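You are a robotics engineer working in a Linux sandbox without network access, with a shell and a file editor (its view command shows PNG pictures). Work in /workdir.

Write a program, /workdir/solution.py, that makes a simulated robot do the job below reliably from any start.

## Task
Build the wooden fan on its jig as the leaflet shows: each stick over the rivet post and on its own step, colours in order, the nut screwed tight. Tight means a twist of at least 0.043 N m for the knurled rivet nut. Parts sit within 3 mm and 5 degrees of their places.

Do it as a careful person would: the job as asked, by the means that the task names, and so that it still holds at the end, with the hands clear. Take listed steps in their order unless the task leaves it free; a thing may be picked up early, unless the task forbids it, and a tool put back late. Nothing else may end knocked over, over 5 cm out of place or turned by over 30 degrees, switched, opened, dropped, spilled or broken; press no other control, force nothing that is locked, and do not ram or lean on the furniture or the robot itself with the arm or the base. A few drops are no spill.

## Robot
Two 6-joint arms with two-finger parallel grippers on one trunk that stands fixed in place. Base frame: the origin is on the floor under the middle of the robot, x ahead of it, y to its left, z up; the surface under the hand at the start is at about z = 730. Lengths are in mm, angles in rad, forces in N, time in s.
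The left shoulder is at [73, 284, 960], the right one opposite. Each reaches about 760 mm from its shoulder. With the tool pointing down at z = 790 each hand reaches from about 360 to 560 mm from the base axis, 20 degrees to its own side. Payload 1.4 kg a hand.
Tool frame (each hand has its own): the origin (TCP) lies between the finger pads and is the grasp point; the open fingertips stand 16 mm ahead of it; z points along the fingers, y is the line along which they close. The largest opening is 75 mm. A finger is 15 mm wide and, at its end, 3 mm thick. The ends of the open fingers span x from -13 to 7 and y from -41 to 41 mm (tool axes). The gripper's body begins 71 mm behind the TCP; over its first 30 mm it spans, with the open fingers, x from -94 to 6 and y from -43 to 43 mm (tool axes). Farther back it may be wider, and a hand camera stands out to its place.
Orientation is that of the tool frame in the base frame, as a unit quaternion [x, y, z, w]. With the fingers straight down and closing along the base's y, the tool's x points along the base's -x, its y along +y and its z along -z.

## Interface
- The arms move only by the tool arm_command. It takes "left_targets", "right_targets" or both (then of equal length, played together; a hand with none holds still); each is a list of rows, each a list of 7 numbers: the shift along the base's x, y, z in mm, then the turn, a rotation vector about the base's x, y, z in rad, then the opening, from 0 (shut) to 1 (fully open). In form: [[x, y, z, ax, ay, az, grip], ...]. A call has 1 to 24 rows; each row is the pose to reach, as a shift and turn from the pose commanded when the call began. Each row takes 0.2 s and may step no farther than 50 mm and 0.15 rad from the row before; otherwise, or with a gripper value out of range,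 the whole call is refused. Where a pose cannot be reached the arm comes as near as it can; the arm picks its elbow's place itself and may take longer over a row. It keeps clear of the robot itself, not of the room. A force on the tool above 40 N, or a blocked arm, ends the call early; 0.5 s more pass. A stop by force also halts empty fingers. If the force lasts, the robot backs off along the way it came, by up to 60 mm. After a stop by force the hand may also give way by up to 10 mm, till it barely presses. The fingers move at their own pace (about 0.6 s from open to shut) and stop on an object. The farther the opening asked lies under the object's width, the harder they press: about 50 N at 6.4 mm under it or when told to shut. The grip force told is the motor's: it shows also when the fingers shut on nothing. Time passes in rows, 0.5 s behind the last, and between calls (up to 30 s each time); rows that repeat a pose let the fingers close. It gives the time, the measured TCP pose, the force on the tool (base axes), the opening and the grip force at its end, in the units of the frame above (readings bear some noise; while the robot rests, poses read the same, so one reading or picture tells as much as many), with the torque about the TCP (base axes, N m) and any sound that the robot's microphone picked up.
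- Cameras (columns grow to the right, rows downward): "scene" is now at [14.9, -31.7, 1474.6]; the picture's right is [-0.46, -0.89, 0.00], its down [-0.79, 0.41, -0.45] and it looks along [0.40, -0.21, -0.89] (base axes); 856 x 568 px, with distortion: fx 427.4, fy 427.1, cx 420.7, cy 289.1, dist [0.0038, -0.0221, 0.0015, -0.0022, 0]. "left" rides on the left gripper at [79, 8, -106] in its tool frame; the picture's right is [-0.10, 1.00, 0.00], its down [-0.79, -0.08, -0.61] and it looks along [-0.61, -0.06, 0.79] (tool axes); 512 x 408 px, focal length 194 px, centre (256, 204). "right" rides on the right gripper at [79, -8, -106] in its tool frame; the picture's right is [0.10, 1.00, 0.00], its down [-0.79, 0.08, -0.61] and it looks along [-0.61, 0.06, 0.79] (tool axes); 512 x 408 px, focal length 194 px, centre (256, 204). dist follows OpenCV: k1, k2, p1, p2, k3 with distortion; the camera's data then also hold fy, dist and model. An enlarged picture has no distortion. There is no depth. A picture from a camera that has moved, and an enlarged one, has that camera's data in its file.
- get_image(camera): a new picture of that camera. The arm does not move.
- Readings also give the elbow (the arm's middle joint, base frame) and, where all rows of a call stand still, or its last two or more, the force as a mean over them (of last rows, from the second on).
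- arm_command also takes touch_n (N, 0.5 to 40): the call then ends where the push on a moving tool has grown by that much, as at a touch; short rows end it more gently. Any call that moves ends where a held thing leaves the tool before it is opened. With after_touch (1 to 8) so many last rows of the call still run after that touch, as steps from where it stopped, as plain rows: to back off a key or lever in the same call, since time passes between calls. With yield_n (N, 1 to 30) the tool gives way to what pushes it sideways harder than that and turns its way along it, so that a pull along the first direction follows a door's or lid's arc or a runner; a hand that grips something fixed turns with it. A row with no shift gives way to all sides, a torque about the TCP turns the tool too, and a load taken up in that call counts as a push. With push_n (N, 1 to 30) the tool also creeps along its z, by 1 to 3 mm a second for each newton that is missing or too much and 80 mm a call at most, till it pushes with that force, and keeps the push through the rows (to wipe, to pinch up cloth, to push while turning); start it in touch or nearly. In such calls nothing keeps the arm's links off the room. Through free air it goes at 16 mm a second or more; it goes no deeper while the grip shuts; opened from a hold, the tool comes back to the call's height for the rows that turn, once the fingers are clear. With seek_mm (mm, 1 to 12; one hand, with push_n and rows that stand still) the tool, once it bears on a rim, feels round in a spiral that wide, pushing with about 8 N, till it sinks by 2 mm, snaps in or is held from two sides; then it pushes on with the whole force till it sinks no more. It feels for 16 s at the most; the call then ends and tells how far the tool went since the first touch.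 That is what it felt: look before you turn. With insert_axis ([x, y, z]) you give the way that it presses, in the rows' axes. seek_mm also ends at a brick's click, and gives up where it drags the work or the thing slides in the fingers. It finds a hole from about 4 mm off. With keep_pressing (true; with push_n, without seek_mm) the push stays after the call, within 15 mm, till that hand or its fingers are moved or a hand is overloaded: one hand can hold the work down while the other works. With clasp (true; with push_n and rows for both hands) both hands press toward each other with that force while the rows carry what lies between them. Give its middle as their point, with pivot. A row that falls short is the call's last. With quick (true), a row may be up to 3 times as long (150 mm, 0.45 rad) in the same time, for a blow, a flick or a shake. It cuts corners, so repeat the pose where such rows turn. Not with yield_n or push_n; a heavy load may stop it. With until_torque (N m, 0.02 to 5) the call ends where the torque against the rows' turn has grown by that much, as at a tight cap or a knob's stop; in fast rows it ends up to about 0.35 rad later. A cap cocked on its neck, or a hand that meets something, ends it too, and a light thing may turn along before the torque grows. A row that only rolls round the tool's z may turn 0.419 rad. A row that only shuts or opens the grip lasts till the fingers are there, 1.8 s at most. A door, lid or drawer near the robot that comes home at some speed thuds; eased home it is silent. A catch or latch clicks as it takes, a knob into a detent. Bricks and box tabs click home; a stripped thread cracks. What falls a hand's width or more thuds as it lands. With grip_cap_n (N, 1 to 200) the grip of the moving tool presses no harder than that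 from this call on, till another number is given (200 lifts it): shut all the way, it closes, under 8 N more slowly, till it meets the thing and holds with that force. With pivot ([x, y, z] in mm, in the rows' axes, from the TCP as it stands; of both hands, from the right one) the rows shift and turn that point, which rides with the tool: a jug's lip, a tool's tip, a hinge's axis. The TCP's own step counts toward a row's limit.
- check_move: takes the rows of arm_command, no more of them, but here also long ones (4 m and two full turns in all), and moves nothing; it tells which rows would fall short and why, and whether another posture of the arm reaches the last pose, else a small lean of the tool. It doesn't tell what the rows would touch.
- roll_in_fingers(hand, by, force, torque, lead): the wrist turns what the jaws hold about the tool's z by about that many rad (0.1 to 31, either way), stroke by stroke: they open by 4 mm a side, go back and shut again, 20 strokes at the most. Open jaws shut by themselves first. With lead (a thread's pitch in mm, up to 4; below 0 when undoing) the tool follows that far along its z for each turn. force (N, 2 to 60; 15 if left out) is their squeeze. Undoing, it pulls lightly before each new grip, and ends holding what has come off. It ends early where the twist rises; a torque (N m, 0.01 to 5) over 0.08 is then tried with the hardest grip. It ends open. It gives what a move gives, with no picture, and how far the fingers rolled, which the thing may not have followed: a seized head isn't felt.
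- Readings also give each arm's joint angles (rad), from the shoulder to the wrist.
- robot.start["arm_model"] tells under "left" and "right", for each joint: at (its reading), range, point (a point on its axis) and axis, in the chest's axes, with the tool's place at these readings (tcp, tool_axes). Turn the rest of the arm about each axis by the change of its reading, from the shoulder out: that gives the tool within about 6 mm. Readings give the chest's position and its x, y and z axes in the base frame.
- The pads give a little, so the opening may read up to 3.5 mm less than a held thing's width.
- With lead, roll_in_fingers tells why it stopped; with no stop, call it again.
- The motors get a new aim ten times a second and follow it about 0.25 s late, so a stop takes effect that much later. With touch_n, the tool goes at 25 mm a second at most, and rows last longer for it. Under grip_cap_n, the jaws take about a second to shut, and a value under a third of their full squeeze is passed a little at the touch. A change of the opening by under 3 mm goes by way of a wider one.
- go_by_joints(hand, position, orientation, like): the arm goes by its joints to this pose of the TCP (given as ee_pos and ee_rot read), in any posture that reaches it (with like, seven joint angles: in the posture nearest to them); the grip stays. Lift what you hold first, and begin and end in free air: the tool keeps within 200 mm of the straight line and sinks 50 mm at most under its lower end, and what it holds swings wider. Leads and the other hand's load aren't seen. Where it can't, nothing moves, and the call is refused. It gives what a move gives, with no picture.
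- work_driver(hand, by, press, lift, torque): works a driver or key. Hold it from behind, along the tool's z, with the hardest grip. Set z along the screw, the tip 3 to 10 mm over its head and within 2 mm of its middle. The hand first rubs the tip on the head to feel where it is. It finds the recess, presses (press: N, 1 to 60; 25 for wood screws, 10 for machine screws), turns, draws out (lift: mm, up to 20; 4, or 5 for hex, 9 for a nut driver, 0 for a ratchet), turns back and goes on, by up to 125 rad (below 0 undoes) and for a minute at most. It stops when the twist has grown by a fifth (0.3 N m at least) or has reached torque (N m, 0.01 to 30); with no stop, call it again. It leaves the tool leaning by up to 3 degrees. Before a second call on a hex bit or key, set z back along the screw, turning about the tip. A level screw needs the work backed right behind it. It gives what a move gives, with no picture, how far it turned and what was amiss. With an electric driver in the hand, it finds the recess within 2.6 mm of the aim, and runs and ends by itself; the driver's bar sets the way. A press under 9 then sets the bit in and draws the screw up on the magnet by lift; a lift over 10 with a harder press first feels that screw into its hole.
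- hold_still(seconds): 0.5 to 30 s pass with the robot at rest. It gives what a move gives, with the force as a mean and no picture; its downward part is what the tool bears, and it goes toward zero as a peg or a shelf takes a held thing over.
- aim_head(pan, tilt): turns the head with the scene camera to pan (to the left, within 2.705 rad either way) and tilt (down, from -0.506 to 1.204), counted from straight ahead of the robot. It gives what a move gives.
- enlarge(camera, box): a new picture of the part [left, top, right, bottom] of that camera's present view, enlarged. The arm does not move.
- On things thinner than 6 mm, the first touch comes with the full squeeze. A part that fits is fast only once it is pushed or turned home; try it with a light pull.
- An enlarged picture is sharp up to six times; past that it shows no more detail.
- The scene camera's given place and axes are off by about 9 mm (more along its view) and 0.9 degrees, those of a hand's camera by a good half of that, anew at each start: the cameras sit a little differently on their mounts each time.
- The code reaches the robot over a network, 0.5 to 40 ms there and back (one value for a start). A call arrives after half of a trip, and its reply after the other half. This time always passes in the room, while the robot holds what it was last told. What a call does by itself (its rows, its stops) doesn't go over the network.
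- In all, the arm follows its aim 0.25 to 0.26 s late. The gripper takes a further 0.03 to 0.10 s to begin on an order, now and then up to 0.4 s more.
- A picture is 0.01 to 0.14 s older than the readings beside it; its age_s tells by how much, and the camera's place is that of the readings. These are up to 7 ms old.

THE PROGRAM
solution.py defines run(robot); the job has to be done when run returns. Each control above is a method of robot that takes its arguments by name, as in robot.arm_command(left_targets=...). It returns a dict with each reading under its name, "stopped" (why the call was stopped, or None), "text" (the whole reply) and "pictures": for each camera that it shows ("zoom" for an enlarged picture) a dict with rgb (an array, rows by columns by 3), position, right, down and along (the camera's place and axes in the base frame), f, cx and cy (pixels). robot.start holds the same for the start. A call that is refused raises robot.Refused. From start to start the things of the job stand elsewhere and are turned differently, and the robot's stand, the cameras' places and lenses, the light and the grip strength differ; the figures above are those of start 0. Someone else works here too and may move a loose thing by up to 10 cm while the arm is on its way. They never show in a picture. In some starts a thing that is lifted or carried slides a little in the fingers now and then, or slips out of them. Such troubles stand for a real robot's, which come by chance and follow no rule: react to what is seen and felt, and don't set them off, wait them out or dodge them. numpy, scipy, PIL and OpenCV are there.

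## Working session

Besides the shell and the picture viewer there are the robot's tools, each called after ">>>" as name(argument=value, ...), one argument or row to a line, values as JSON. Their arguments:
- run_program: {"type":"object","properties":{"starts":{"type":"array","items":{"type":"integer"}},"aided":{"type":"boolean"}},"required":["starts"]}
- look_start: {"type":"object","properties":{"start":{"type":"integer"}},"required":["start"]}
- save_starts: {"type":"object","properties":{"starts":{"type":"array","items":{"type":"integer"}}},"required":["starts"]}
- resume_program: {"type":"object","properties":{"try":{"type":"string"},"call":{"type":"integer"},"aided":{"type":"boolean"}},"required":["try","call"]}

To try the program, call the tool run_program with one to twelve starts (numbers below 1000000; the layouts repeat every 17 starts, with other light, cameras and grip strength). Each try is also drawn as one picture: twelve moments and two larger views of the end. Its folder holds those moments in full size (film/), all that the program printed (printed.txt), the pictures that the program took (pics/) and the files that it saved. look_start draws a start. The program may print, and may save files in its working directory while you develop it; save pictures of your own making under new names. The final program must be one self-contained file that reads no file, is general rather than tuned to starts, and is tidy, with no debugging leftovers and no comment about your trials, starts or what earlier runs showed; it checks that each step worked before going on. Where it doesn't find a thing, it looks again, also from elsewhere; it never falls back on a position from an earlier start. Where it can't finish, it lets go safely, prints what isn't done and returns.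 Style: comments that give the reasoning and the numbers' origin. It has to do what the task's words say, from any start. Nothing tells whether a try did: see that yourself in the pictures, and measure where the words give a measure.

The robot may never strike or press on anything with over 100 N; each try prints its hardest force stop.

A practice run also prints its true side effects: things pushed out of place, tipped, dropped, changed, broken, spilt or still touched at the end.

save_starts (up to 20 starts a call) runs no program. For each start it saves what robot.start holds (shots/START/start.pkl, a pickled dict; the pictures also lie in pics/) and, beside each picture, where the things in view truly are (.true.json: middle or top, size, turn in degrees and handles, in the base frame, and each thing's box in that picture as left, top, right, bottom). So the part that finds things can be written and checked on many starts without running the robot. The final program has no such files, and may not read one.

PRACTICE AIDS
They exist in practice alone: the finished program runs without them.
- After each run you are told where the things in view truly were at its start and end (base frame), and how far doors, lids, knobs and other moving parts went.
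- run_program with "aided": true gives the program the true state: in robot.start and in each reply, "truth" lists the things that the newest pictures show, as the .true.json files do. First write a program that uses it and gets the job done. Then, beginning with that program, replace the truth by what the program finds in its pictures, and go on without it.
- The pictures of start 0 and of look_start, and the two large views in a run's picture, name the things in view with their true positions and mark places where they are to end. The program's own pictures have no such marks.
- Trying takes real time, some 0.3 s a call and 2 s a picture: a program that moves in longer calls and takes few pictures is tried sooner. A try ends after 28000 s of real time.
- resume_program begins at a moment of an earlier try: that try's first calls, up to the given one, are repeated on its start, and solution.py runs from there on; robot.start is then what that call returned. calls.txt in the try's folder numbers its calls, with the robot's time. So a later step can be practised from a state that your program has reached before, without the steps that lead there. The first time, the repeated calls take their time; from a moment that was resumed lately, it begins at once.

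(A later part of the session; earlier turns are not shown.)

View /workdir/runs/038_start228/film.png

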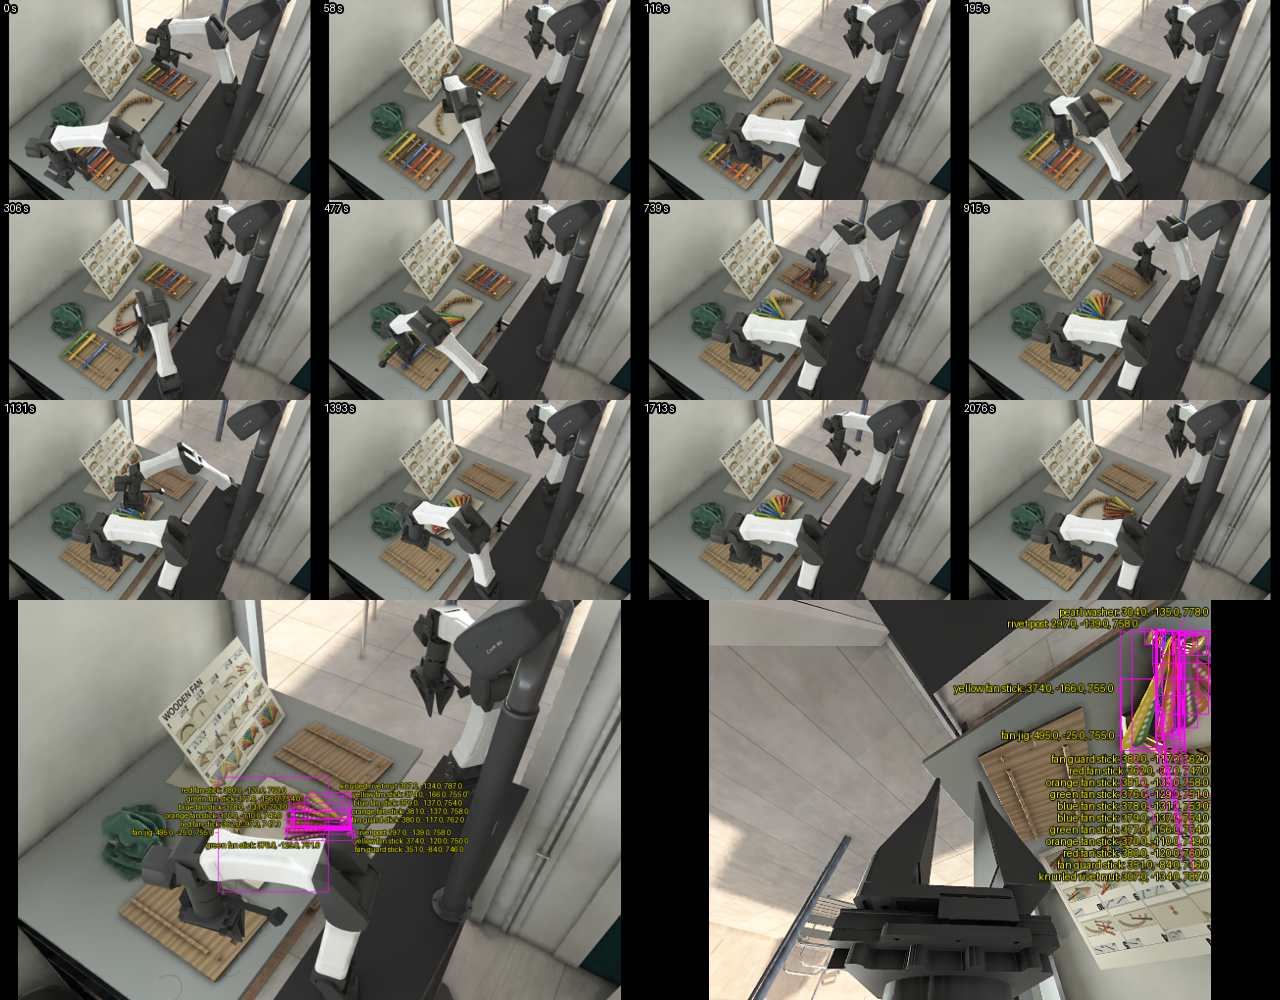

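```bash
cd /workdir; cat src/70_job*; cat src/55_eyes*
```

```text
# ------------------------------------------------------------------------------------------
# The job, in the leaflet's order.
# ------------------------------------------------------------------------------------------

HALF_FAN = ["guard", "red", "orange", "yellow", "green", "blue"]
# Where a hand goes to look round: its x, how far inward of its shoulder, its z, its yaw inward and
# its pitch (degrees). It goes outward only as far as the room is known to be free.
LOOKOUTS = [(330, 0, 975, 0, 12), (310, 170, 975, 20, 12), (270, 20, 960, 0, -15),
            (250, 240, 940, 0, -15), (270, -200, 960, -35, 0), (400, 90, 930, 0, 14),
            (380, 280, 920, 0, 14), (380, -150, 930, -30, 12), (300, 90, 900, -25, 0), (300, 200, 900, 45, 0)]
SETBACKS = 12  # for one part, before giving up


def leaflet():
    """The name of each part in turn, with the poses on the jig that all count as its place."""
    top = STEP_HEIGHTS[-1] - GUARD_KIND.bottom
    steps = [("post", -SOCKET_DEPTH, 0), ("washer", WASHER_HEIGHT, 0)]
    steps += [(name, height - KINDS[name].bottom, angle)
              for name, height, angle in zip(HALF_FAN + HALF_FAN[::-1], STEP_HEIGHTS, STEP_ANGLES)]
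    steps += [("washer", top + WASHER_HEIGHT, 0), ("nut", POST_TOP + NUT_HEIGHT + 0.5, 0)]
    return [(name, np.array([level(z * Z, yaw + more) for more in
                             np.linspace(0, 2 * np.pi, KINDS[name].folds, endpoint=False)]))
            for name, z, yaw in steps]


class Job(Hands):
    def __init__(self, robot):
        super().__init__(robot)
        self.steps, self.tight = leaflet(), False
        self.working, self.table = self.arms[0], None
        self.direct = False  # whether the part in hand was taken so that it can go straight to its place

    @property
    def to_do(self):
        return self.steps[len(self.fitted()):]

    def lacking(self, name):
        held = sum(bool(arm.held) and arm.held.name == name for arm in self.arms)
        return sum(other == name for other, _ in self.to_do) - held - len(self.loose(name))

    def missing(self):
        return {name for name in KINDS if self.lacking(name) > 0} | ({"jig"} - {
            thing.name for thing in self.world.things})

    def needed(self):
        return {"jig", *(name for name, _ in self.to_do[:1])}

    def use(self, arm):
        if self.working is not arm:
            self.working.travel(self.working.rest, 900)
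        self.working = arm

    def look_round(self, setbacks):
        """Looks from place to place till each arm knows its errors and nothing is missing."""
        lookouts = [(arm, *lookout) for pair in range(0, len(LOOKOUTS), 2) for arm in self.arms[::-1]
                    for lookout in LOOKOUTS[pair:pair + 2]]
        first, last = self.table is None, self.working
        if not first:  # what has gone missing is most likely near where the hand was at work
            lookouts.sort(key=lambda lookout: length((self.lookout(*lookout) - last.place)[:2, 3])
                          + 200 * (lookout[0] is not last))
            for thing in self.world.things:  # and what has fallen may have nudged others
                self.world.loosen(thing, doubt(3, 0.3, 0.01, 2))
        for count, (arm, *lookout) in enumerate(lookouts, 1):
            self.use(arm)
            arm.opening = 0 if arm.calibrated else OPENING
            # Each new round looks a little differently.
            arm.travel(self.lookout(arm, *lookout) @ level(yaw=0.25 * np.sin(setbacks)), 900)
            if not arm.calibrated:
                self.calibrate(arm)
            if arm.calibrated:
                self.search(arm, self.missing(), count > 4 or not first)
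            for name in COLOURS:
                if self.lacking(name) < 0:  # the one known nearest to the newest has been moved there
                    *older, newest = self.loose(name)
                    self.world.forget(min(older or [newest],
                                          key=lambda old: length((old.pose - newest.pose)[:3, 3])))
            if first and self.world.things:
                self.mark_out()
            if not self.missing() and all(arm.calibrated for arm in self.arms) and (count >= 4 or not first):
                break
        if self.missing() & self.needed() or first and self.missing():
            self.vain_rounds += 1
            raise Trouble("not found: " + ", ".join(sorted(self.missing())))
        self.vain_rounds = 0
        if first:
            self.table = self.mark_out()

    def lookout(self, arm, x, inward, z, yaw, pitch):
        inward = max(inward, min(130 - arm.room, 0))
        return hand([x, arm.base[1] - arm.sign * inward, z], -arm.sign * yaw * DEGREE, pitch * DEGREE)

    def mark_out(self):
        """The table reaches at least as far as the things on it, and so does the free room.

        Each arm is to rest folded up high, and turned as far outward as that room allows.
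        """
        corners = np.vstack([apply(*obstacle) for obstacle in self.obstacles()])[:, :2]
        for arm in self.arms:
            arm.room = np.max(arm.sign * (corners[:, 1] - arm.base[1]))
            # The folded hand stands 300 mm out from the swing axis.
            swing = arm.sign * np.arcsin(np.clip(arm.room / 300, 0, 0.85))
            arm.rest = hand(arm.base + turn(swing * Z) @ [200, 0, 30], swing)
        return corners.min(axis=0) - 15, corners.max(axis=0)

    def obstacles(self, but=None):
        obstacles = [(thing.place, thing.kind.corners) for thing in self.world.things if thing is not but]
        if self.jig in self.world.things:
            obstacles += [(self.jig.pose @ level(yaw=angle), step) for angle, step in zip(STEP_ANGLES, STEPS)]
        return obstacles + [(place, RACK) for place in self.racks]

    def plan_for(self, thing, goals):
        obstacles = self.obstacles(thing)
        if isinstance(thing.kind, Toppled):
            upright = thing.kind.upright
            spots = free_spots(upright, obstacles, self.table)
            costs = taking(self.arms, upright, spots, obstacles).min(axis=(0, 2))
            spots = spots[costs <= costs.min() + 0.5] @ pose(upright.bottom * Z)
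            stood = np.array([level(yaw=yaw) @ thing.kind.stood for yaw in np.arange(0, 360, 20) * DEGREE])
            goals = (inverse(self.jig.pose) @ spots[:, None] @ stood).reshape(-1, 4, 4)
        return plan(self.arms, thing, goals, self.jig.pose, obstacles, self.table)

    def choose(self):
        """Of two like parts, takes one that lies in the way, else the one that leaves the easier work."""
        name, goals = self.to_do[0]
        later, choices = [goals for other, goals in self.to_do[1:] if other == name], []
        in_the_way = [thing for thing in self.loose(name) if thing.strayed or thing.times_laid]
        for thing in in_the_way or self.loose(name):
            cost, *way = self.plan_for(thing, goals)
            cost += sum(min(self.plan_for(other, then)[0], 100) for then in later
                        for other in self.loose(name) if other is not thing)
            choices.append((cost, thing, *way))
        return min(choices, key=lambda choice: choice[0])

    def make_room(self, part):
        """Drags a part that can hardly be taken where it lies; tells whether there was a way to."""
        obstacles = self.obstacles(part)
        as_it_lies = grasping(self.arms, part, part.pose, obstacles).min() + AWKWARD * self.hemmed_in
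        if as_it_lies < AWKWARD or part.kind is POST_KIND:  # that would topple
            return False
        cost, arm, press, way = plan_drag(self.arms, part, obstacles, self.table)
        if cost < as_it_lies:
            self.use(arm)
            self.drag(arm, part, press, way)
        return cost < as_it_lies

    def fetch(self):
        cost, part, arm, grip, goal, direct = self.choose()
        if part.strayed and self.make_room(part):
            return
        if cost == np.inf:
            self.world.forget(part)  # it may have been seen amiss
            raise Trouble(f"neither arm can bring the {part.name} to its place")
        self.direct = direct and not isinstance(part.kind, Toppled)
        self.use(arm)
        self.pick(arm, part, grip)
        if self.direct:
            self.deliver(arm, goal)
        elif direct:
            self.lay_down(arm, self.jig.pose @ goal)
            self.world.forget(part)  # a new look tells how it has come to stand
        else:
            self.lay_down(arm, goal)

    def deliver(self, arm, goal):
        {POST_KIND: self.seat_post, NUT_KIND: self.start_nut}.get(arm.held.kind, self.thread)(arm, goal)
        self.checked = False
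        self.let_go(arm, goal, self.jig)

    def put_aside(self, arm):
        """Lays the held part where it is easiest to take up again, else where it came from."""
        part, obstacles = arm.held, self.obstacles(arm.held)
        spots = free_spots(part.kind, obstacles, self.table)
        tools = spots @ inverse(part.pose)
        costs = (strain(arm, tools) + bumping(tools, obstacles)
                 + taking(self.arms, part.kind, spots, obstacles).min(axis=(0, 2)))
        self.lay_down(arm, spots[np.argmin(costs)] if np.isfinite(costs).any() else part.came_from)

    def check(self):
        """The last part must lie within the task's 3 mm and 5 degrees, with a margin, in some view."""
        part, views = self.fitted()[-1], viewpoints(self.arms, self.jig.pose)
        if length((self.working.place - self.jig.pose)[:2, 3]) < 60 and self.working.place[2, 3] < 880:
            views.insert(0, (self.working, None))
        for arm, tool in views:
            if tool is not None:
                self.use(arm)
                arm.travel(tool, CRUISE)
                self.see_jig(arm, 8)
            step = self.offset(arm, part)
            if step is not None and length(step[:2]) < 2.5 and abs(step[2]) < 3 and abs(step[5]) < 4 * DEGREE:
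                self.checked = True
                return
        self.checked = True
        self.lose(part)

    def advance(self, setbacks):
        """Does the next thing, whatever state the last one has left."""
        holding = next((arm for arm in self.arms if arm.held), None)
        if self.table is None or self.missing() & self.needed():
            self.look_round(setbacks)
        elif holding:
            self.use(holding)
            goals = self.to_do[0][1]
            costs = strain(holding, self.aim(holding, goals))
            if self.direct and setbacks % 3 and costs.min() < 4 * HANDOVER:
                self.deliver(holding, goals[np.argmin(costs)])
            else:
                self.put_aside(holding)
        elif not self.checked:
            self.check()
        elif self.to_do:
            self.fetch()
        else:
            nut = self.fitted()[-1]
            arm, *stroke = best_stroke(self.arms, self.jig.pose @ level(nut.pose[2, 3] * Z))
            self.use(arm)
            self.tighten(arm, nut, *stroke)
            self.tight = True

    def withdraw(self):
        """After a setback: finds out whether the part is still held, and lifts the hand clear."""
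        arm = self.working
        if arm.held:
            arm.set_fingers(0)
            if not self.holds(arm, arm.held.kind):
                self.world.forget(arm.held)
                arm.held = None
        if not arm.held:
            arm.set_fingers(min(arm.width + 8, OPENING))
        arm.move(raised(clear_of_stand(arm.place), max(CRUISE + 25 - arm.place[2, 3], 1)), 8)
        self.attempt(arm.regain)

    def work(self):
        """Goes on till the nut is tight, or till one step has cost too much."""
        (moves, setbacks), went_well = np.zeros((2, len(self.steps) + 1), int), True
        while not (self.tight or setbacks.max() > SETBACKS or moves.max() > 4 * SETBACKS
                   or self.vain_rounds >= 3):
            went_well = (went_well or self.attempt(self.withdraw)) and self.attempt(
                self.advance, setbacks[len(self.fitted())])
            moves[len(self.fitted())] += 1
            setbacks[len(self.fitted())] += not went_well

    def attempt(self, action, *arguments):
        try:
            action(*arguments)
        except (Trouble, self.working.robot.Refused) as trouble:
            print(f"Setback: {trouble}.")
            return False
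        return True

    def leave(self, arm):
        """Sets down whatever the hand still holds, and takes it clear."""
        self.use(arm)
        self.withdraw()
        if arm.held:
            self.attempt(self.put_aside, arm)
        arm.travel(arm.rest, 900)


def run(robot):
    job = Job(robot)
    for arm in job.arms:
        job.attempt(arm.regain)
        job.attempt(arm.travel, arm.rest, 940)
    job.work()
    for arm in job.arms:
        if arm is job.working or arm.held:
            job.attempt(job.leave, arm)
    if not job.tight:
        print("Not done: " + ", ".join([f"fit the {name}" for name, _ in job.to_do] + ["tighten the nut."]))


# ------------------------------------------------------------------------------------------
# Finding and measuring things with the hand cameras.
# ------------------------------------------------------------------------------------------

KINDS = {"post": POST_KIND, "washer": WASHER_KIND, "nut": NUT_KIND,
         **dict.fromkeys(COLOURS, STICK_KIND), "guard": GUARD_KIND}
SMALL_PARTS = {"post", "washer", "nut"}
ANYWHERE = doubt(30, 8, 4, 10)  # a part that may lie on the table, the jig or a rack
# The share of its edge points that must lie on real edges to count as seeing a thing: where it
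# can hardly be missing, where it is expected, and where none was expected.
GOOD, FAIR, SURE = 0.6, 0.7, 0.8


class Eyes:
    def __init__(self, robot):
        self.arms = [Arm(robot, "left"), Arm(robot, "right")]
        self.arms[0].other, self.arms[1].other = self.arms[::-1]
        self.world = World(self.arms)
        self.jig, self.racks = Thing("jig", JIG_KIND), []
        self.handled = set()  # the names of the parts that have been picked up, and so may have fallen
        self.vain_rounds = 0  # how often in a row looking round has not shown what is needed

    @property
    def enough(self):
        """What is half hidden fits less well, so a search asks for less when it has been in vain."""
        return SURE - 0.045 * bool(self.vain_rounds)

    def fitted(self):
        return [thing for thing in self.world.things if thing.carrier is self.jig]

    def loose(self, name):
        return [thing for thing in self.world.things if thing.name == name and not thing.carrier]

    def views(self, arm, pictures, hidden_by=(), bodies=()):
        bodies = [*bodies, *(apply(arm.place, body) for body in gripper_bulk(arm.width)),
                  *(body for thing in hidden_by if thing for body in thing.bulk)]
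        return [View(picture, arm.place @ arm.mount, bodies) for picture in pictures]

    def close_up(self, arm, thing, margin):
        corners = thing.kind.corners
        if thing.carrier is arm:
            corners = corners[corners[:, 0] < 40]
        return arm.photograph(apply(thing.place, corners), margin)

    def calibrate(self, arm):
        """Finds where the camera sits on the hand from where it sees the open fingertips."""
        tips = end_of(fingers(arm.width, -14, 0.65, 8.3), TIP - 24, arm.mount[:3, 3])
        view = View(arm.photograph(apply(arm.place, tips.lines[0][:, :3]), 16), arm.mount)
        fit = max((best_fit([view], tips, pose(z * Z), doubt(8, 5, 0.3, 0.5), 16, keep=5)
                   for z in range(-12, 13, 6)), key=lambda fit: fit.quality)
        # A fit on a finger's ridge instead of its outline gets three quarters of the edges.
        arm.calibrated = fit.quality > 0.86
        if arm.calibrated:
            arm.mount = inverse(fit.pose) @ arm.mount

    def built_jig(self, arm, picture, place):
        """The jig's shape with what is built on it: the sticks hide some edges and add their own."""
        built = [apply(place @ thing.pose, body) for thing in self.fitted() for body in thing.shape.bulk]
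        view = View(picture, arm.place @ arm.mount, built)
        bare = self.jig.shape.edges(view.eye)
        marks = STICK_KIND.shape.edges(view.eye)
        marks = marks[(marks[:, 0] > 155) | (np.abs(marks[:, 1]) < 6) & (marks[:, 0] > 65)][::3]
        return Shape([bare[view.sees(apply(place, bare[:, :3]))]] + [
            np.c_[apply(thing.pose, marks[:, :3]), marks[:, 3:] @ thing.pose[:3, :3].T]
            for thing in self.fitted() if thing.name in COLOURS], play=0.2 + 0.03 * len(self.fitted()))

    def locate(self, arm, thing, picture, radius, yaws=(0.0,)):
        """Measures a loose thing near where it is thought to be; tells whether it was there."""
        self.world.loosen(thing, doubt(radius / 4, 0.01, 0.01, 0.2 + np.ptp(yaws) / DEGREE / 4))
        prior, views = self.world.expect(arm, thing), self.views(arm, [picture], [arm.held])
        shape = self.built_jig(arm, picture, thing.pose) if thing is self.jig else thing.shape
        radius += 2 * np.sqrt(max(prior[0, 0], prior[1, 1]))
        fit = best_fit(views, shape, thing.pose, prior, radius, yaws)
        if fit.quality < SURE:  # an error of tilt or height distorts what the scan compares
            fits = [best_fit(views, shape, thing.pose, 4 * prior, radius, yaws, lift=z) for z in (-8, -4, 4, 8)]
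            fits.append(Fit(views, shape, thing.pose, prior, 8, fit.step))
            fit = max(fit, *fits, key=lambda fit: fit.quality)
        # Close up, glare can spoil a hue; so it only counts where a neighbour may have been fitted.
        other = (thing.name in COLOURS and length(fit.step[:2]) > 10
                 and stick_colour(views[0], fit.pose) not in (None, thing.name))
        if fit.quality < FAIR or other:
            return False
        self.world.learn(arm, thing, fit)
        return True

    def reconsider(self, arm, nut, picture):
        """From afar, a lying nut looks much alike from all sides, and much like one that stands."""
        views, prior = self.views(arm, [picture]), self.trial(arm, nut.pose, doubt(4, 4, 2, 10))
        standing = best_fit(views, NUT, level(nut.pose[:3, 3] + NUT_HEIGHT * Z), prior, 12)
        if standing.quality > 0.88:
            nut.kind, nut.pose = NUT_KIND, level(standing.pose[:3, 3])
            raise Trouble("the nut stands, though it seemed to lie")
        # It is fitted with its hole toward the camera. If no dark spot shows there, that is the dome.
        yaws = yaw_of(arm.place @ DOWN) + np.arange(-90, 90, 15) * DEGREE
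        place = max((best_fit(views, nut.shape, level(nut.pose[:3, 3], yaw), prior, 8) for yaw in yaws),
                    key=lambda fit: fit.quality).pose
        rings = (spun([(radius, -NUT_HEIGHT) for radius in radii]) for radii in ((1, 2, 3), (5, 7)))
        middle, face = (views[0].colour(apply(place @ nut.kind.fall, points)).sum(axis=1) for points in rings)
        place = place @ level(yaw=np.pi * (np.percentile(middle, 5) > 0.5 * np.median(face)))
        if place[:3, 0] @ nut.pose[:3, 0] < 0.9:
            nut.pose = place
            raise Trouble("the nut lies otherwise than it seemed")

    def measure(self, arm, thing, pictures, prior, radius=3.0, hidden_by=(), shape=None, start=pose()):
        """Fits a thing that rides on an arm or the jig; start and the doubt are in its own axes."""
        axes = np.kron(np.eye(2), thing.place[:3, :3])
        return best_fit(self.views(arm, pictures, hidden_by), shape or thing.shape, thing.place @ start,
                        axes @ prior @ axes.T, radius)

    def trial(self, arm, place, spread):
        """The doubt in the pose of a new thing as the arm's camera sees it."""
        lever, slot = arm.leverage(place[:3, 3]), self.world.slot(arm)
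        return spread + lever @ self.world.doubt[np.ix_(slot, slot)] @ lever.T

    def recognise(self, arm, views, thing, fit):
        """Takes a fit for this thing, if it agrees with what is known of it."""
        prior, step = self.world.expect(arm, thing), step_between(thing.pose, fit.pose)
        agrees = step @ np.linalg.solve(prior + fit.doubt, step) < 30  # chi square, six numbers
        if agrees:
            self.world.learn(arm, thing, Fit(views, fit.shape, thing.pose, prior, 1.0, step))
        return agrees

    def search(self, arm, missing, thorough):
        """Takes in what a wide view shows: the jig, all sticks, and the missing small parts.

        A thorough search also looks for those that have fallen over.
        """
        picture = arm.panorama()
        self.world.fade(arm)
        chart = Chart(self.views(arm, [picture], [arm.held])[0])
        # Sticks show an arm's errors best and so come first, unless some may lie on a moved jig.
        if not self.fitted():
            self.find_sticks(arm, picture, chart)
        self.find_jig(arm, picture, chart)
        if self.jig in self.world.things:
            if self.fitted():
                self.find_sticks(arm, picture, chart)
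            for name in sorted(missing & SMALL_PARTS, reverse=True):
                self.find_small_parts(arm, picture, chart, name, KINDS[name])
            for name, kind in TOPPLED.items():
                if thorough and name in missing and not self.loose(name):
                    self.find_small_parts(arm, picture, chart, name, kind)

    def find_jig(self, arm, picture, chart):
        spread = doubt(30, 0.3, 0.05, 10)
        for cell, yaw in chart.plates():
            place = chart.place(self.views(arm, [picture])[0], cell, PLATE, yaw) @ pose(-PLATE_MIDDLE)
            views, prior = self.views(arm, [picture], [arm.held]), self.trial(arm, place, spread)
            shape = self.built_jig(arm, picture, place)
            steps = scan(views[0], shape, place, 30, np.arange(-6, 7, 3) * DEGREE, 3)[0]
            fit = max((Fit(views, shape, place, prior, reach, step)
                       for step in steps for reach in (5, 14)), key=lambda fit: fit.quality)
            if fit.quality > FAIR and fit.count > 100:
                if self.jig not in self.world.things or not self.recognise(arm, views, self.jig, fit):
                    self.world.put(self.jig, place, spread)
                    self.world.learn(arm, self.jig, fit)
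                return

    def find_sticks(self, arm, picture, chart):
        # A stick that has fallen may lie at a slope, and higher or lower than on its rack.
        leeway, slopes = (0.45, np.arange(-21, 22, 7) * DEGREE) if self.handled else (0.2, [])
        for ends in chart.sticks(leeway):
            views, yaw = self.views(arm, [picture], [arm.held]), np.arctan2(*(ends[1] - ends[0])[::-1])
            on_rack = chart.place(views[0], ends.mean(axis=0), STICK_LEVEL, yaw) @ pose(-DIAMONDS[3] * X)
            tries = [(best_fit(views, STICK_KIND.shape, place, self.trial(arm, place, ANYWHERE), 4), place)
                     for place in [on_rack, *chart.stick_poses(views[0], ends, slopes)]]
            fit, place = max(tries, key=lambda each: each[0].quality - 0.2 * abs(each[1][2, 0]))
            name = stick_colour(views[0], fit.pose)
            if fit.quality < self.enough or not name or self.in_fan(views[0], fit.pose):
                continue
            if any(self.recognise(arm, views, twin, each) for twin in self.loose(name) for each, _ in tries):
                continue
            for twin in self.loose(name):
                if length(twin.pose[:2, 3] - fit.pose[:2, 3]) < 30:
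                    self.world.forget(twin)
            # Until something has been picked up, a stick most likely lies on a rack's rails.
            stick = Thing(name, KINDS[name])
            self.world.put(stick, raised(place, STICK_KIND.bottom - stick.kind.bottom), doubt(30, 0.7, 0.3, 10))
            stick.strayed = bool(self.handled) or not self.recognise(arm, views, stick, fit)
            if stick.strayed:
                self.world.put(stick, place, ANYWHERE)
                self.world.learn(arm, stick, fit)
            else:
                self.racks.append(stick.pose)

    def in_fan(self, view, place):
        """Whether a stick seen at this place is one of those fitted: these lie 30 mm apart at their steps."""
        ends = np.outer([0, 137], X)
        seen, scale = view.project(apply(place, ends)), view.scale(apply(place, ends))
        return any(np.all(length(view.project(apply(stick.place, ends)) - seen) < 10 * scale)
                   for stick in self.fitted() if stick.name in COLOURS)

    def find_small_parts(self, arm, picture, chart, name, kind):
        lying, fallen = isinstance(kind, Toppled), name in self.handled
        spread = doubt(30, 8, 6 if lying else 4 if fallen and self.fitted() else 0.3, 30)
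        radius, yaws = 3 if lying else 14, np.arange(0, 90, 15) * DEGREE if kind is POST_KIND else (0.0,)
        for cell in chart.small_parts(kind):
            views, tries = self.views(arm, [picture], [arm.held]), []
            for floor in (PLATE - 6, PLATE + 10, PLATE + 25)[:3 if fallen else 1]:
                # What stands out is the top of a washer or nut, but the lower half of the post.
                top = floor - kind.bottom
                place = raised(chart.place(views[0], cell, max(top, PLATE)), min(top - PLATE, 0))
                # On the fan, a bare outline fits too many things.
                highest = self.floors(place)[1]
                if self.taken(place, name, lying) or floor > highest or lying and highest > RAILS:
                    continue
                starts = [place]
                if lying:
                    steps = scan(views[0], kind.shape, place, 14, np.arange(0, 360, 8) * DEGREE, 3)[0]
                    starts = [stepped(place, step) @ slope for step in steps for slope in kind.slopes]
                for start in starts:
                    prior = self.trial(arm, start, spread)
                    tries.append((best_fit(views, kind.shape, start, prior, radius, yaws), start))
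            if not tries:
                continue
            fit, place = max(tries, key=lambda each: each[0].quality)
            whole = views[0].sees(apply(fit.pose, kind.corners)).all()
            white = is_white(views[0], apply(fit.pose, kind.patch))
            if fit.quality >= self.enough and whole and white == (kind is WASHER_KIND):
                # From afar, the size of so small a thing tells its distance poorly.
                z = np.clip(fit.pose[2, 3] + kind.bottom, *self.floors(fit.pose)) - kind.bottom
                way = views[0].on_plane(views[0].project(fit.pose[:3, 3]), z) - fit.pose[:3, 3]
                if not self.taken(pose(way) @ fit.pose, name, lying):
                    part = Thing(name, kind, fallen)
                    self.world.put(part, place, spread)
                    self.world.learn(arm, part, fit)
                    part.pose = pose(way) @ part.pose
                    self.world.loosen(part, doubt(4, 5, 0.01, 3))

    def floors(self, place):
        """The lowest and the highest that a part can lie at a place: on the table, a rack or the fan."""
        if gaps(inverse(self.jig.pose) @ place, np.zeros((1, 3)), slab(PLATE_TOP + 99 * Z, 198)) > 0:
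            return TABLE, RAILS
        return TABLE, max([RAILS] + [stick.place[2, 3] for stick in self.fitted() if stick.name in COLOURS])

    def taken(self, place, name, lying):
        """Whether what shows at a place is out of reach, a small part already known, or likely a pin.

        Among the jig's pins and next to the post, only what has fallen and looks unlike them is sought.
        """
        if min(length((place[:3, 3] - arm.base)[:2]) for arm in self.arms) > 660:
            return True
        x, y, _ = apply(inverse(self.jig.pose), place[:3, 3])
        pins = abs(np.hypot(x, y) - 137) < 22 and abs(np.arctan2(y, x)) < STEP_ANGLES[0] + 0.25
        gap = min([np.inf] + [length((thing.place - place)[:2, 3])
                              for thing in self.world.things if thing.name in SMALL_PARTS])
        return gap < 14 if name in self.handled and (lying or name != "post") else gap < 22 or pins
```

```bash
cd /workdir; cat src/60_hands*
```

```text
# ------------------------------------------------------------------------------------------
# Picking up and putting in place.
# ------------------------------------------------------------------------------------------

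POST_TOP = POST_HEIGHT - SOCKET_DEPTH
# Where to aim, in mm off the measured place, when a part has not gone in at once.
NUDGES = 0.9 * np.array([0 * X, 0 * X, X, -X, Y, -Y])
CLEAR = 55.0  # a lift that takes the fingertips from the plate to above the post
PAD_GIVE = 4.5  # the opening reads up to 3.5 mm under a held thing's width, and is noisy
# The nut goes down by its 1 mm pitch for six turns. Fingers that squeeze it with 24 N slip at
# some 0.2 N m: well over the 0.043 N m asked, and clear of the 0.07 N m that the wrist's own
# friction can show.
NUT_HOME, SQUEEZE, TIGHT = POST_TOP + NUT_HEIGHT - 5.2, 24, 0.115


class Hands(Eyes):
    def __init__(self, robot):
        super().__init__(robot)
        self.checked = True  # whether the last part on the jig has been seen in its place
        self.hemmed_in = False  # whether the fingers have failed to get round a fallen part
        self.last_turns, self.slips = 0.0, 0  # those on the nut since it is nearly down

    def lose(self, thing):
        self.world.forget(thing)
        raise Trouble(f"the {thing.name} is not where it was")

    def holds(self, arm, kind):
        return kind.width - PAD_GIVE < arm.width < kind.width + 3

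    def pick(self, arm, thing, grip):
        kind = thing.kind
        arm.opening = thing.opening
        arm.travel(raised(thing.pose @ grip, 45), CRUISE)
        yaws = np.arange(-4, 5, 2) * DEGREE if kind.folds < 12 else (0.0,)
        picture = self.close_up(arm, thing, 22)
        if not self.locate(arm, thing, picture, 8, yaws):
            if thing.strayed:  # something may hide it from this side
                arm.shunned.append(arm.place)
            self.lose(thing)
        if kind is TOPPLED["nut"]:
            self.reconsider(arm, thing, picture)
        # Over a floor, the fingers are lined up just above it and then set down on it.
        # They then bear with their very ends, so the part is taken a little farther from the front.
        hover = kind.bottom - kind.ends + 2.5 if thing.lies_flat else 0.0
        grip = grip @ pose(1.5 * bool(hover) * X)
        for _ in range(4):
            arm.settle(raised(thing.pose @ grip, hover))
            if not self.locate(arm, thing, self.close_up(arm, thing, 8), 3):
                arm.shunned.append(arm.place)
                self.lose(thing)
            miss = step_between(raised(thing.pose @ grip, hover), arm.place)
            if length(miss[:2]) < 2.0 and abs(miss[2]) < 1.0:
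                break
        self.hemmed_in = thing.strayed  # till the fingers hold it
        if length(miss[:2]) > 5 or miss[2] > 3:  # shutting the fingers there would shove the part
            arm.shunned.append(arm.place)
            raise Trouble(f"the fingers do not get down to the {thing.name}")
        if hover:
            arm.sink(raised(thing.pose @ grip, hover - 5), 1.2)
            arm.set_fingers(0, 15)  # at their full squeeze, they can flick a thin part away
        held = inverse(arm.place) @ thing.pose
        arm.set_fingers(0)
        if not self.holds(arm, kind):
            arm.set_fingers(thing.opening)
            self.lose(thing)
        self.hemmed_in = False
        held[1, 3] = 0  # the fingers have pushed it to their middle
        thing.came_from, thing.pose, thing.carrier, arm.held = thing.pose, held, arm, thing
        self.handled.add(thing.name)
        arm.move(raised(arm.place, 25))

    def drag(self, arm, thing, press, way):
        """Presses the shut fingertips on a part and draws it along a level way."""
        self.hemmed_in, arm.opening = False, 0
        arm.travel(raised(thing.top @ press, 40), CRUISE)
        if not self.locate(arm, thing, self.close_up(arm, thing, 22), 8):
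            arm.shunned.append(arm.place)
            self.lose(thing)
        # Behind its middle, they roll a round part ahead of them.
        tool = pose(-0.2 * thing.kind.width * unit(way)) @ thing.top @ press
        arm.settle(raised(tool, 3))
        # The soft arm makes some 6 N of these 6 mm, and then trails by 20 mm against the friction.
        tool = raised(tool, -6)
        arm.sink(tool, 1.2)
        arm.follow(arm.line(tool, pose(way + 20 * unit(way)) @ tool, 4))
        arm.move(raised(arm.place, CLEAR), 8)
        self.world.forget(thing)  # a new look tells how far it has come along

    def aim(self, arm, goal):
        """The tool pose that brings the held thing to a pose on the jig."""
        return self.jig.pose @ goal @ inverse(arm.held.pose)

    def miss(self, arm, goal):
        return step_between(self.jig.pose @ goal, arm.held.place)

    def see_jig(self, arm, radius=3.0):
        whole = arm.photograph(self.jig.bulk[0], 10)
        if not self.locate(arm, self.jig, whole, radius):
            self.lose(self.jig)
        return whole

    def see_held(self, arm, whole, sunk=False):
        """Measures the part in the fingers, where it may have slid or tipped."""
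        part = arm.held
        pictures = [self.close_up(arm, part, 14), whole]
        # The sides of the post's foot mirror the plate and often don't show against it.
        shapes = [SUNK_POST, POST][:2 - sunk] if part.kind is POST_KIND else [part.shape]
        fit = max((self.measure(arm, part, pictures, doubt(1.5, 1.2, 1.5, 2), shape=shape) for shape in shapes),
                  key=lambda each: each.quality)
        if fit.quality < (0.85 if part.kind.folds == 1 else 0.68):  # brass shows weak edges
            grasp = pose(apply(inverse(part.pose), (TIP - 3) * Z))
            starts = [grasp @ pose(rotation=turn(tilt * DEGREE * part.pose[1, :3])) @ inverse(grasp)
                      for tilt in range(-15, 16, 5)]
            starts += [pose(-slid * Z) for slid in (5, 10, 15) if part.kind is POST_KIND]
            fits = [self.measure(arm, part, pictures, doubt(4, 3, 3, 2), 12, shape=shapes[0], start=start)
                    for start in starts]
            fit = max(fit, *fits, key=lambda other: other.quality + 0.1 * (other is fit))
        if fit.quality < GOOD or not self.holds(arm, part.kind):
            raise Trouble(f"the {part.name} is not seen in the fingers")
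        part.pose = inverse(arm.place) @ fit.pose

    def see_post(self, arm):
        """The fit of the post's tip, which has half a millimetre of play in its socket."""
        post = self.fitted()[0]
        tip = end_of([SHAFT], POST_HEIGHT - 7, apply(inverse(post.place) @ arm.place, arm.mount[:3, 3]))
        picture = arm.photograph(apply(post.place, SHAFT), 6)
        return self.measure(arm, post, [picture], doubt(0.8, 0.1, 0.1, 0.1), 2.0, [arm.held], tip)

    def arrive(self, arm, mouth):
        """Carries the part to just beyond its mouth, where both are in plain view."""
        arm.travel(raised(self.aim(arm, mouth), 16) @ pose(-16 * X), self.cruise(arm))
        self.see_held(arm, self.see_jig(arm, 8))

    def cruise(self, arm):
        """The post hangs lower from the fingers than the other parts."""
        return CRUISE + 25 * (arm.held.name == "post")

    def line_up(self, arm, goal):
        for _ in range(4):
            arm.settle(self.aim(arm, goal))
            whole = self.see_jig(arm)
            miss = self.miss(arm, goal)
            if length(miss[:2]) < 1.0 and abs(miss[2]) < 1.5 and abs(miss[5]) < 0.8 * DEGREE:
                break
        return whole

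    def engage(self, arm, mouth, depth):
        """Lowers the part from its mouth by depth. The arm is soft, so one that misses rests lightly."""
        is_post, bias = arm.held.kind is POST_KIND, 0 * Z
        for nudge in NUDGES:
            self.line_up(arm, pose(nudge + bias + 2 * Z) @ mouth)
            arm.sink(self.aim(arm, pose(nudge + bias - (depth + 2) * Z) @ mouth), 1.2)
            whole = self.see_jig(arm)
            felt, before = self.miss(arm, mouth)[2], arm.held.pose
            self.see_held(arm, whole, sunk=True)
            seen = self.miss(arm, mouth)
            if max(felt, seen[2]) < -0.4 * depth and length(seen[:2]) < 2.5:
                return
            if is_post and abs(felt) < 3.5:
                # On the rim, the foot tells the error of distance, which lies along the line of sight.
                sight = (arm.held.place - arm.place @ arm.mount)[:3, 3] @ self.jig.pose[:3, :3]
                bias, arm.held.pose = 0.7 * felt * sight * (X + Y) / sight[2], before
            self.arrive(arm, mouth)
        raise Trouble(f"the {arm.held.name} does not go in")

    def seat_post(self, arm, goal):
        mouth = raised(goal, SOCKET_DEPTH)
        self.arrive(arm, mouth)
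        self.engage(arm, mouth, SOCKET_DEPTH)

    def over_post(self, arm, goal):
        """Brings the part to the post; gives the pose in which its underside meets the tip."""
        mouth = raised(goal, POST_TOP - arm.held.kind.bottom - goal[2, 3])
        self.arrive(arm, mouth)
        tip = self.see_post(arm)
        if tip.quality >= GOOD:
            return pose(tip.step[:3] @ self.jig.pose[:3, :3]) @ mouth
        if tip.count >= 20:  # else the part or the fingers hide it
            raise Trouble("the post is not seen in its socket")
        return mouth

    def thread(self, arm, goal):
        mouth = self.over_post(arm, goal)
        # The fingertips reach below the part, so it is let go where they are just clear.
        tips = apply(inverse(arm.held.pose), np.vstack(fingers(arm.width, 0, 0, 3)))
        drop = max(arm.held.kind.bottom - tips[:, 2].min(), 0) + 0.5
        way = mouth[2, 3] - goal[2, 3] - drop
        self.engage(arm, mouth, min(way, 8))
        arm.sink(self.aim(arm, raised(mouth, -way)))

    def start_nut(self, arm, goal):
        """The thread takes the nut at the first touch; lifting it then would pull the post out."""
        mouth, self.last_turns, self.slips = self.over_post(arm, goal), 0.0, 0
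        self.see_held(arm, self.line_up(arm, raised(mouth, 7)))
        self.line_up(arm, raised(mouth, 6))
        try:
            arm.sink(self.aim(arm, raised(mouth, -4)), 1.2)
            arm.move(self.aim(arm, raised(mouth, -3) @ level(yaw=-0.25)))
        except Trouble as trouble:
            print(trouble)

    def let_go(self, arm, place, carrier=None):
        part, arm.held = arm.held, None
        self.world.forget(part)  # so that the parts on the jig stay listed from the bottom up
        self.world.put(part, place, doubt(4, 1, 0.3, 2))
        part.carrier, part.strayed = carrier, False
        arm.set_fingers(part.kind.width + 8)
        arm.move(raised(arm.place, CLEAR), 8)

    def lay_down(self, arm, spot):
        tool = spot @ inverse(arm.held.pose)
        # Fingertips that reach below the part meet the table first.
        tool = raised(tool, max(TABLE - apply(tool, np.vstack(fingers(arm.width, 0, 0, 3)))[:, 2].min(), 0))
        arm.travel(raised(tool, 25), self.cruise(arm))
        arm.settle(raised(tool, 3))
        arm.sink(raised(tool, -3), 1.2)
        arm.held.times_laid += 1
        self.let_go(arm, spot)

    def offset(self, arm, part):
        """How far a part on the jig lies from its place, as a step; None if it isn't seen there."""
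        post, whole = self.fitted()[0], self.see_jig(arm)
        if part is post:
            fit = self.see_post(arm)
        else:
            pictures = [arm.photograph(apply(part.place, ring(12, 0)), 8), whole]
            stump = np.vstack([apply(post.place, ring(2.8, POST_HEIGHT)), apply(part.place, ring(2.8, 0))])
            views = self.views(arm, pictures, bodies=[] if part.kind is NUT_KIND else [stump])
            fit = best_fit(views, part.shape, part.place, doubt(0.6, 3, 0.5, 1.5), 4)
        return fit.step if fit.quality >= GOOD else None

    def tighten(self, arm, nut, grip, first, last):
        """Turns the nut, stroke by stroke, till it is down and the fingers slip on it."""
        middle, binding = (first + last) / 2, 0
        ready = level(nut.pose[2, 3] * Z, middle) @ grip
        arm.opening = NUT_KIND.width + 11
        arm.travel(raised(self.jig.pose @ ready, 30), CRUISE)
        self.see_jig(arm, 8)
        arm.settle(self.jig.pose @ ready)
        for stroke in range(45):
            step = self.offset(arm, nut)
            if step is None:
                self.checked = False
                raise Trouble("the nut is not seen on the post")
            nut.pose = raised(nut.pose, 0.8 * step[2])
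            # Its height is seen to within 1.2 mm. So a nut this low has little more than three
            # turns left, and fingers that went round four times have slipped, felt or not.
            down = nut.pose[2, 3] < NUT_HOME + 2.2
            if down and (self.slips >= 3 or self.last_turns > 4):
                return arm.move(raised(arm.place, CLEAR), 8)
            # Slipping fingers roll off the nut in a long stroke. What twist they show depends
            # on where among the flutes they stop, so the short strokes differ.
            short = binding or self.slips or nut.pose[2, 3] < NUT_HOME + 1.5
            half = min(first - middle, 0.5 + 0.08 * (stroke % 3) if short else np.pi)
            if binding >= 4 and not down:  # a nut that binds while it is still high up is turned back
                half, binding = middle - first, 0
            axis = self.jig.pose @ level(nut.pose[2, 3] * Z)
            tool = arm.swing(axis, grip, middle, middle + half)
            if length(step_between(tool, arm.place)[:3]) > 3:
                arm.make_up(tool)
            arm.set_fingers(0, SQUEEZE)
            # A little push, counted from where the fingers have shut, keeps the post down in its socket.
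            push = 2.5 + np.clip(tool[2, 3] - arm.place[2, 3], 0, 5)
            arm.swing(raised(axis, -push), grip, middle + half, middle - half)
            gripped = self.holds(arm, NUT_KIND)
            binding = binding + 1 if gripped and arm.twist > TIGHT else 0
            self.slips += down and binding > 0
            self.last_turns += (gripped and down) * half / np.pi
            arm.set_fingers(NUT_KIND.width + 11)
            arm.swing(axis, grip, middle - half, middle)
        raise Trouble("the nut does not come tight")
```

```bash
cd /workdir; cat runs/038_start228/printed.txt; echo ------; cat runs/038_start232/printed.txt; echo -----; sed -n 780,870p runs/038_start228/calls.txt | cut -c1-150
```

```text
Setback: the left arm fell short: stopped in row 11 (left hand): the held thing left the tool; the commanded pose is now the measured one.
Setback: the orange is not seen in the fingers.
Setback: the orange is not seen in the fingers.
Setback: the orange is not seen in the fingers.
Setback: the left arm fell short: stopped in row 14 (left hand): the held thing left the tool; the commanded pose is now the measured one.
Setback: the fingers do not get down to the blue.
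Setback: the guard does not go in.
Setback: the nut is not where it was.
Setback: the jig is not where it was.
Setback: the nut is not seen on the post.
Setback: the jig is not where it was.
Setback: the jig is not where it was.
Setback: the nut is not where it was.
Setback: not found: nut.
Setback: the nut is not where it was.
Setback: not found: nut.
Setback: the jig is not where it was.
Setback: not found: jig.
Setback: not found: jig.
Setback: not found: jig.
Not done: fit the nut, tighten the nut.
------
Setback: the left arm fell short: stopped in row 10 (left hand): the held thing left the tool; the commanded pose is now the measured one.
Setback: the blue is not where it was.
Setback: the left arm fell short: stopped in row 11 (left hand): the held thing left the tool; the commanded pose is now the measured one.
Setback: the guard is not where it was.
Setback: the guard is not where it was.
Setback: the guard is not where it was.
Setback: the washer is not where it was.
Setback: not found: washer.
Setback: not found: washer.
Setback: not found: washer.
Not done: fit the washer, fit the nut, tighten the nut.
-----
780 1078.3 s arm_command
781 1078.4 s enlarge
782 1078.5 s enlarge
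783 1082.3 s arm_command
784 1083.4 s arm_command
785 1085.0 s arm_command
786 1090.4 s arm_command
787 1092.3 s arm_command
788 1093.7 s arm_command
789 1097.7 s arm_command
790 1097.7 s enlarge
791 1098.0 s enlarge
792 1101.8 s arm_command
793 1102.9 s arm_command
794 1104.4 s arm_command
795 1109.8 s arm_command
796 1111.6 s arm_command
797 1112.7 s arm_command
798 1116.7 s arm_command
799 1116.7 s enlarge
800 1117.9 s arm_command
801 1119.7 s arm_command
802 1120.4 s go_by_joints
803 1123.8 s arm_command
804 1123.8 s get_image
805 1123.8 s enlarge
806 1123.9 s enlarge
807 1123.9 s enlarge
808 1123.9 s enlarge
809 1124.0 s enlarge
810 1124.0 s enlarge
811 1124.0 s enlarge
812 1124.1 s enlarge
813 1124.1 s enlarge
814 1124.2 s enlarge
815 1124.2 s enlarge
816 1124.2 s enlarge
817 1130.8 s arm_command
818 1130.9 s enlarge
819 1134.8 s arm_command
820 1134.8 s enlarge
821 1135.0 s enlarge
822 1139.0 s arm_command
823 1140.2 s arm_command
824 1141.7 s arm_command
825 1147.2 s arm_command
826 1148.9 s arm_command
827 1150.0 s arm_command
828 1154.0 s arm_command
829 1154.0 s enlarge
830 1154.3 s enlarge
831 1155.3 s arm_command
832 1157.2 s arm_command
833 1158.0 s go_by_joints
834 1158.0 s enlarge
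835 1158.4 s enlarge
836 1161.0 s arm_command
837 1161.0 s enlarge
838 1161.3 s enlarge
839 1162.7 s arm_command
840 1163.9 s arm_command
841 1164.6 s go_by_joints
842 1167.0 s arm_command
843 1167.0 s get_image
844 1167.0 s enlarge
845 1167.1 s enlarge
846 1167.1 s enlarge
847 1167.1 s enlarge
848 1167.2 s enlarge
849 1167.2 s enlarge
850 1167.2 s enlarge
851 1167.3 s enlarge
852 1167.3 s enlarge
853 1167.4 s enlarge
854 1167.4 s enlarge
855 1167.4 s enlarge
856 1172.5 s arm_command
857 1172.5 s get_image
858 1172.5 s enlarge
859 1172.6 s enlarge
860 1172.6 s enlarge
861 1172.7 s enlarge
862 1172.7 s enlarge
863 1172.7 s enlarge
864 1172.8 s enlarge
865 1172.8 s enlarge
866 1172.8 s enlarge
867 1172.9 s enlarge
868 1172.9 s enlarge
869 1173.0 s enlarge
870 1177.1 s arm_command
```

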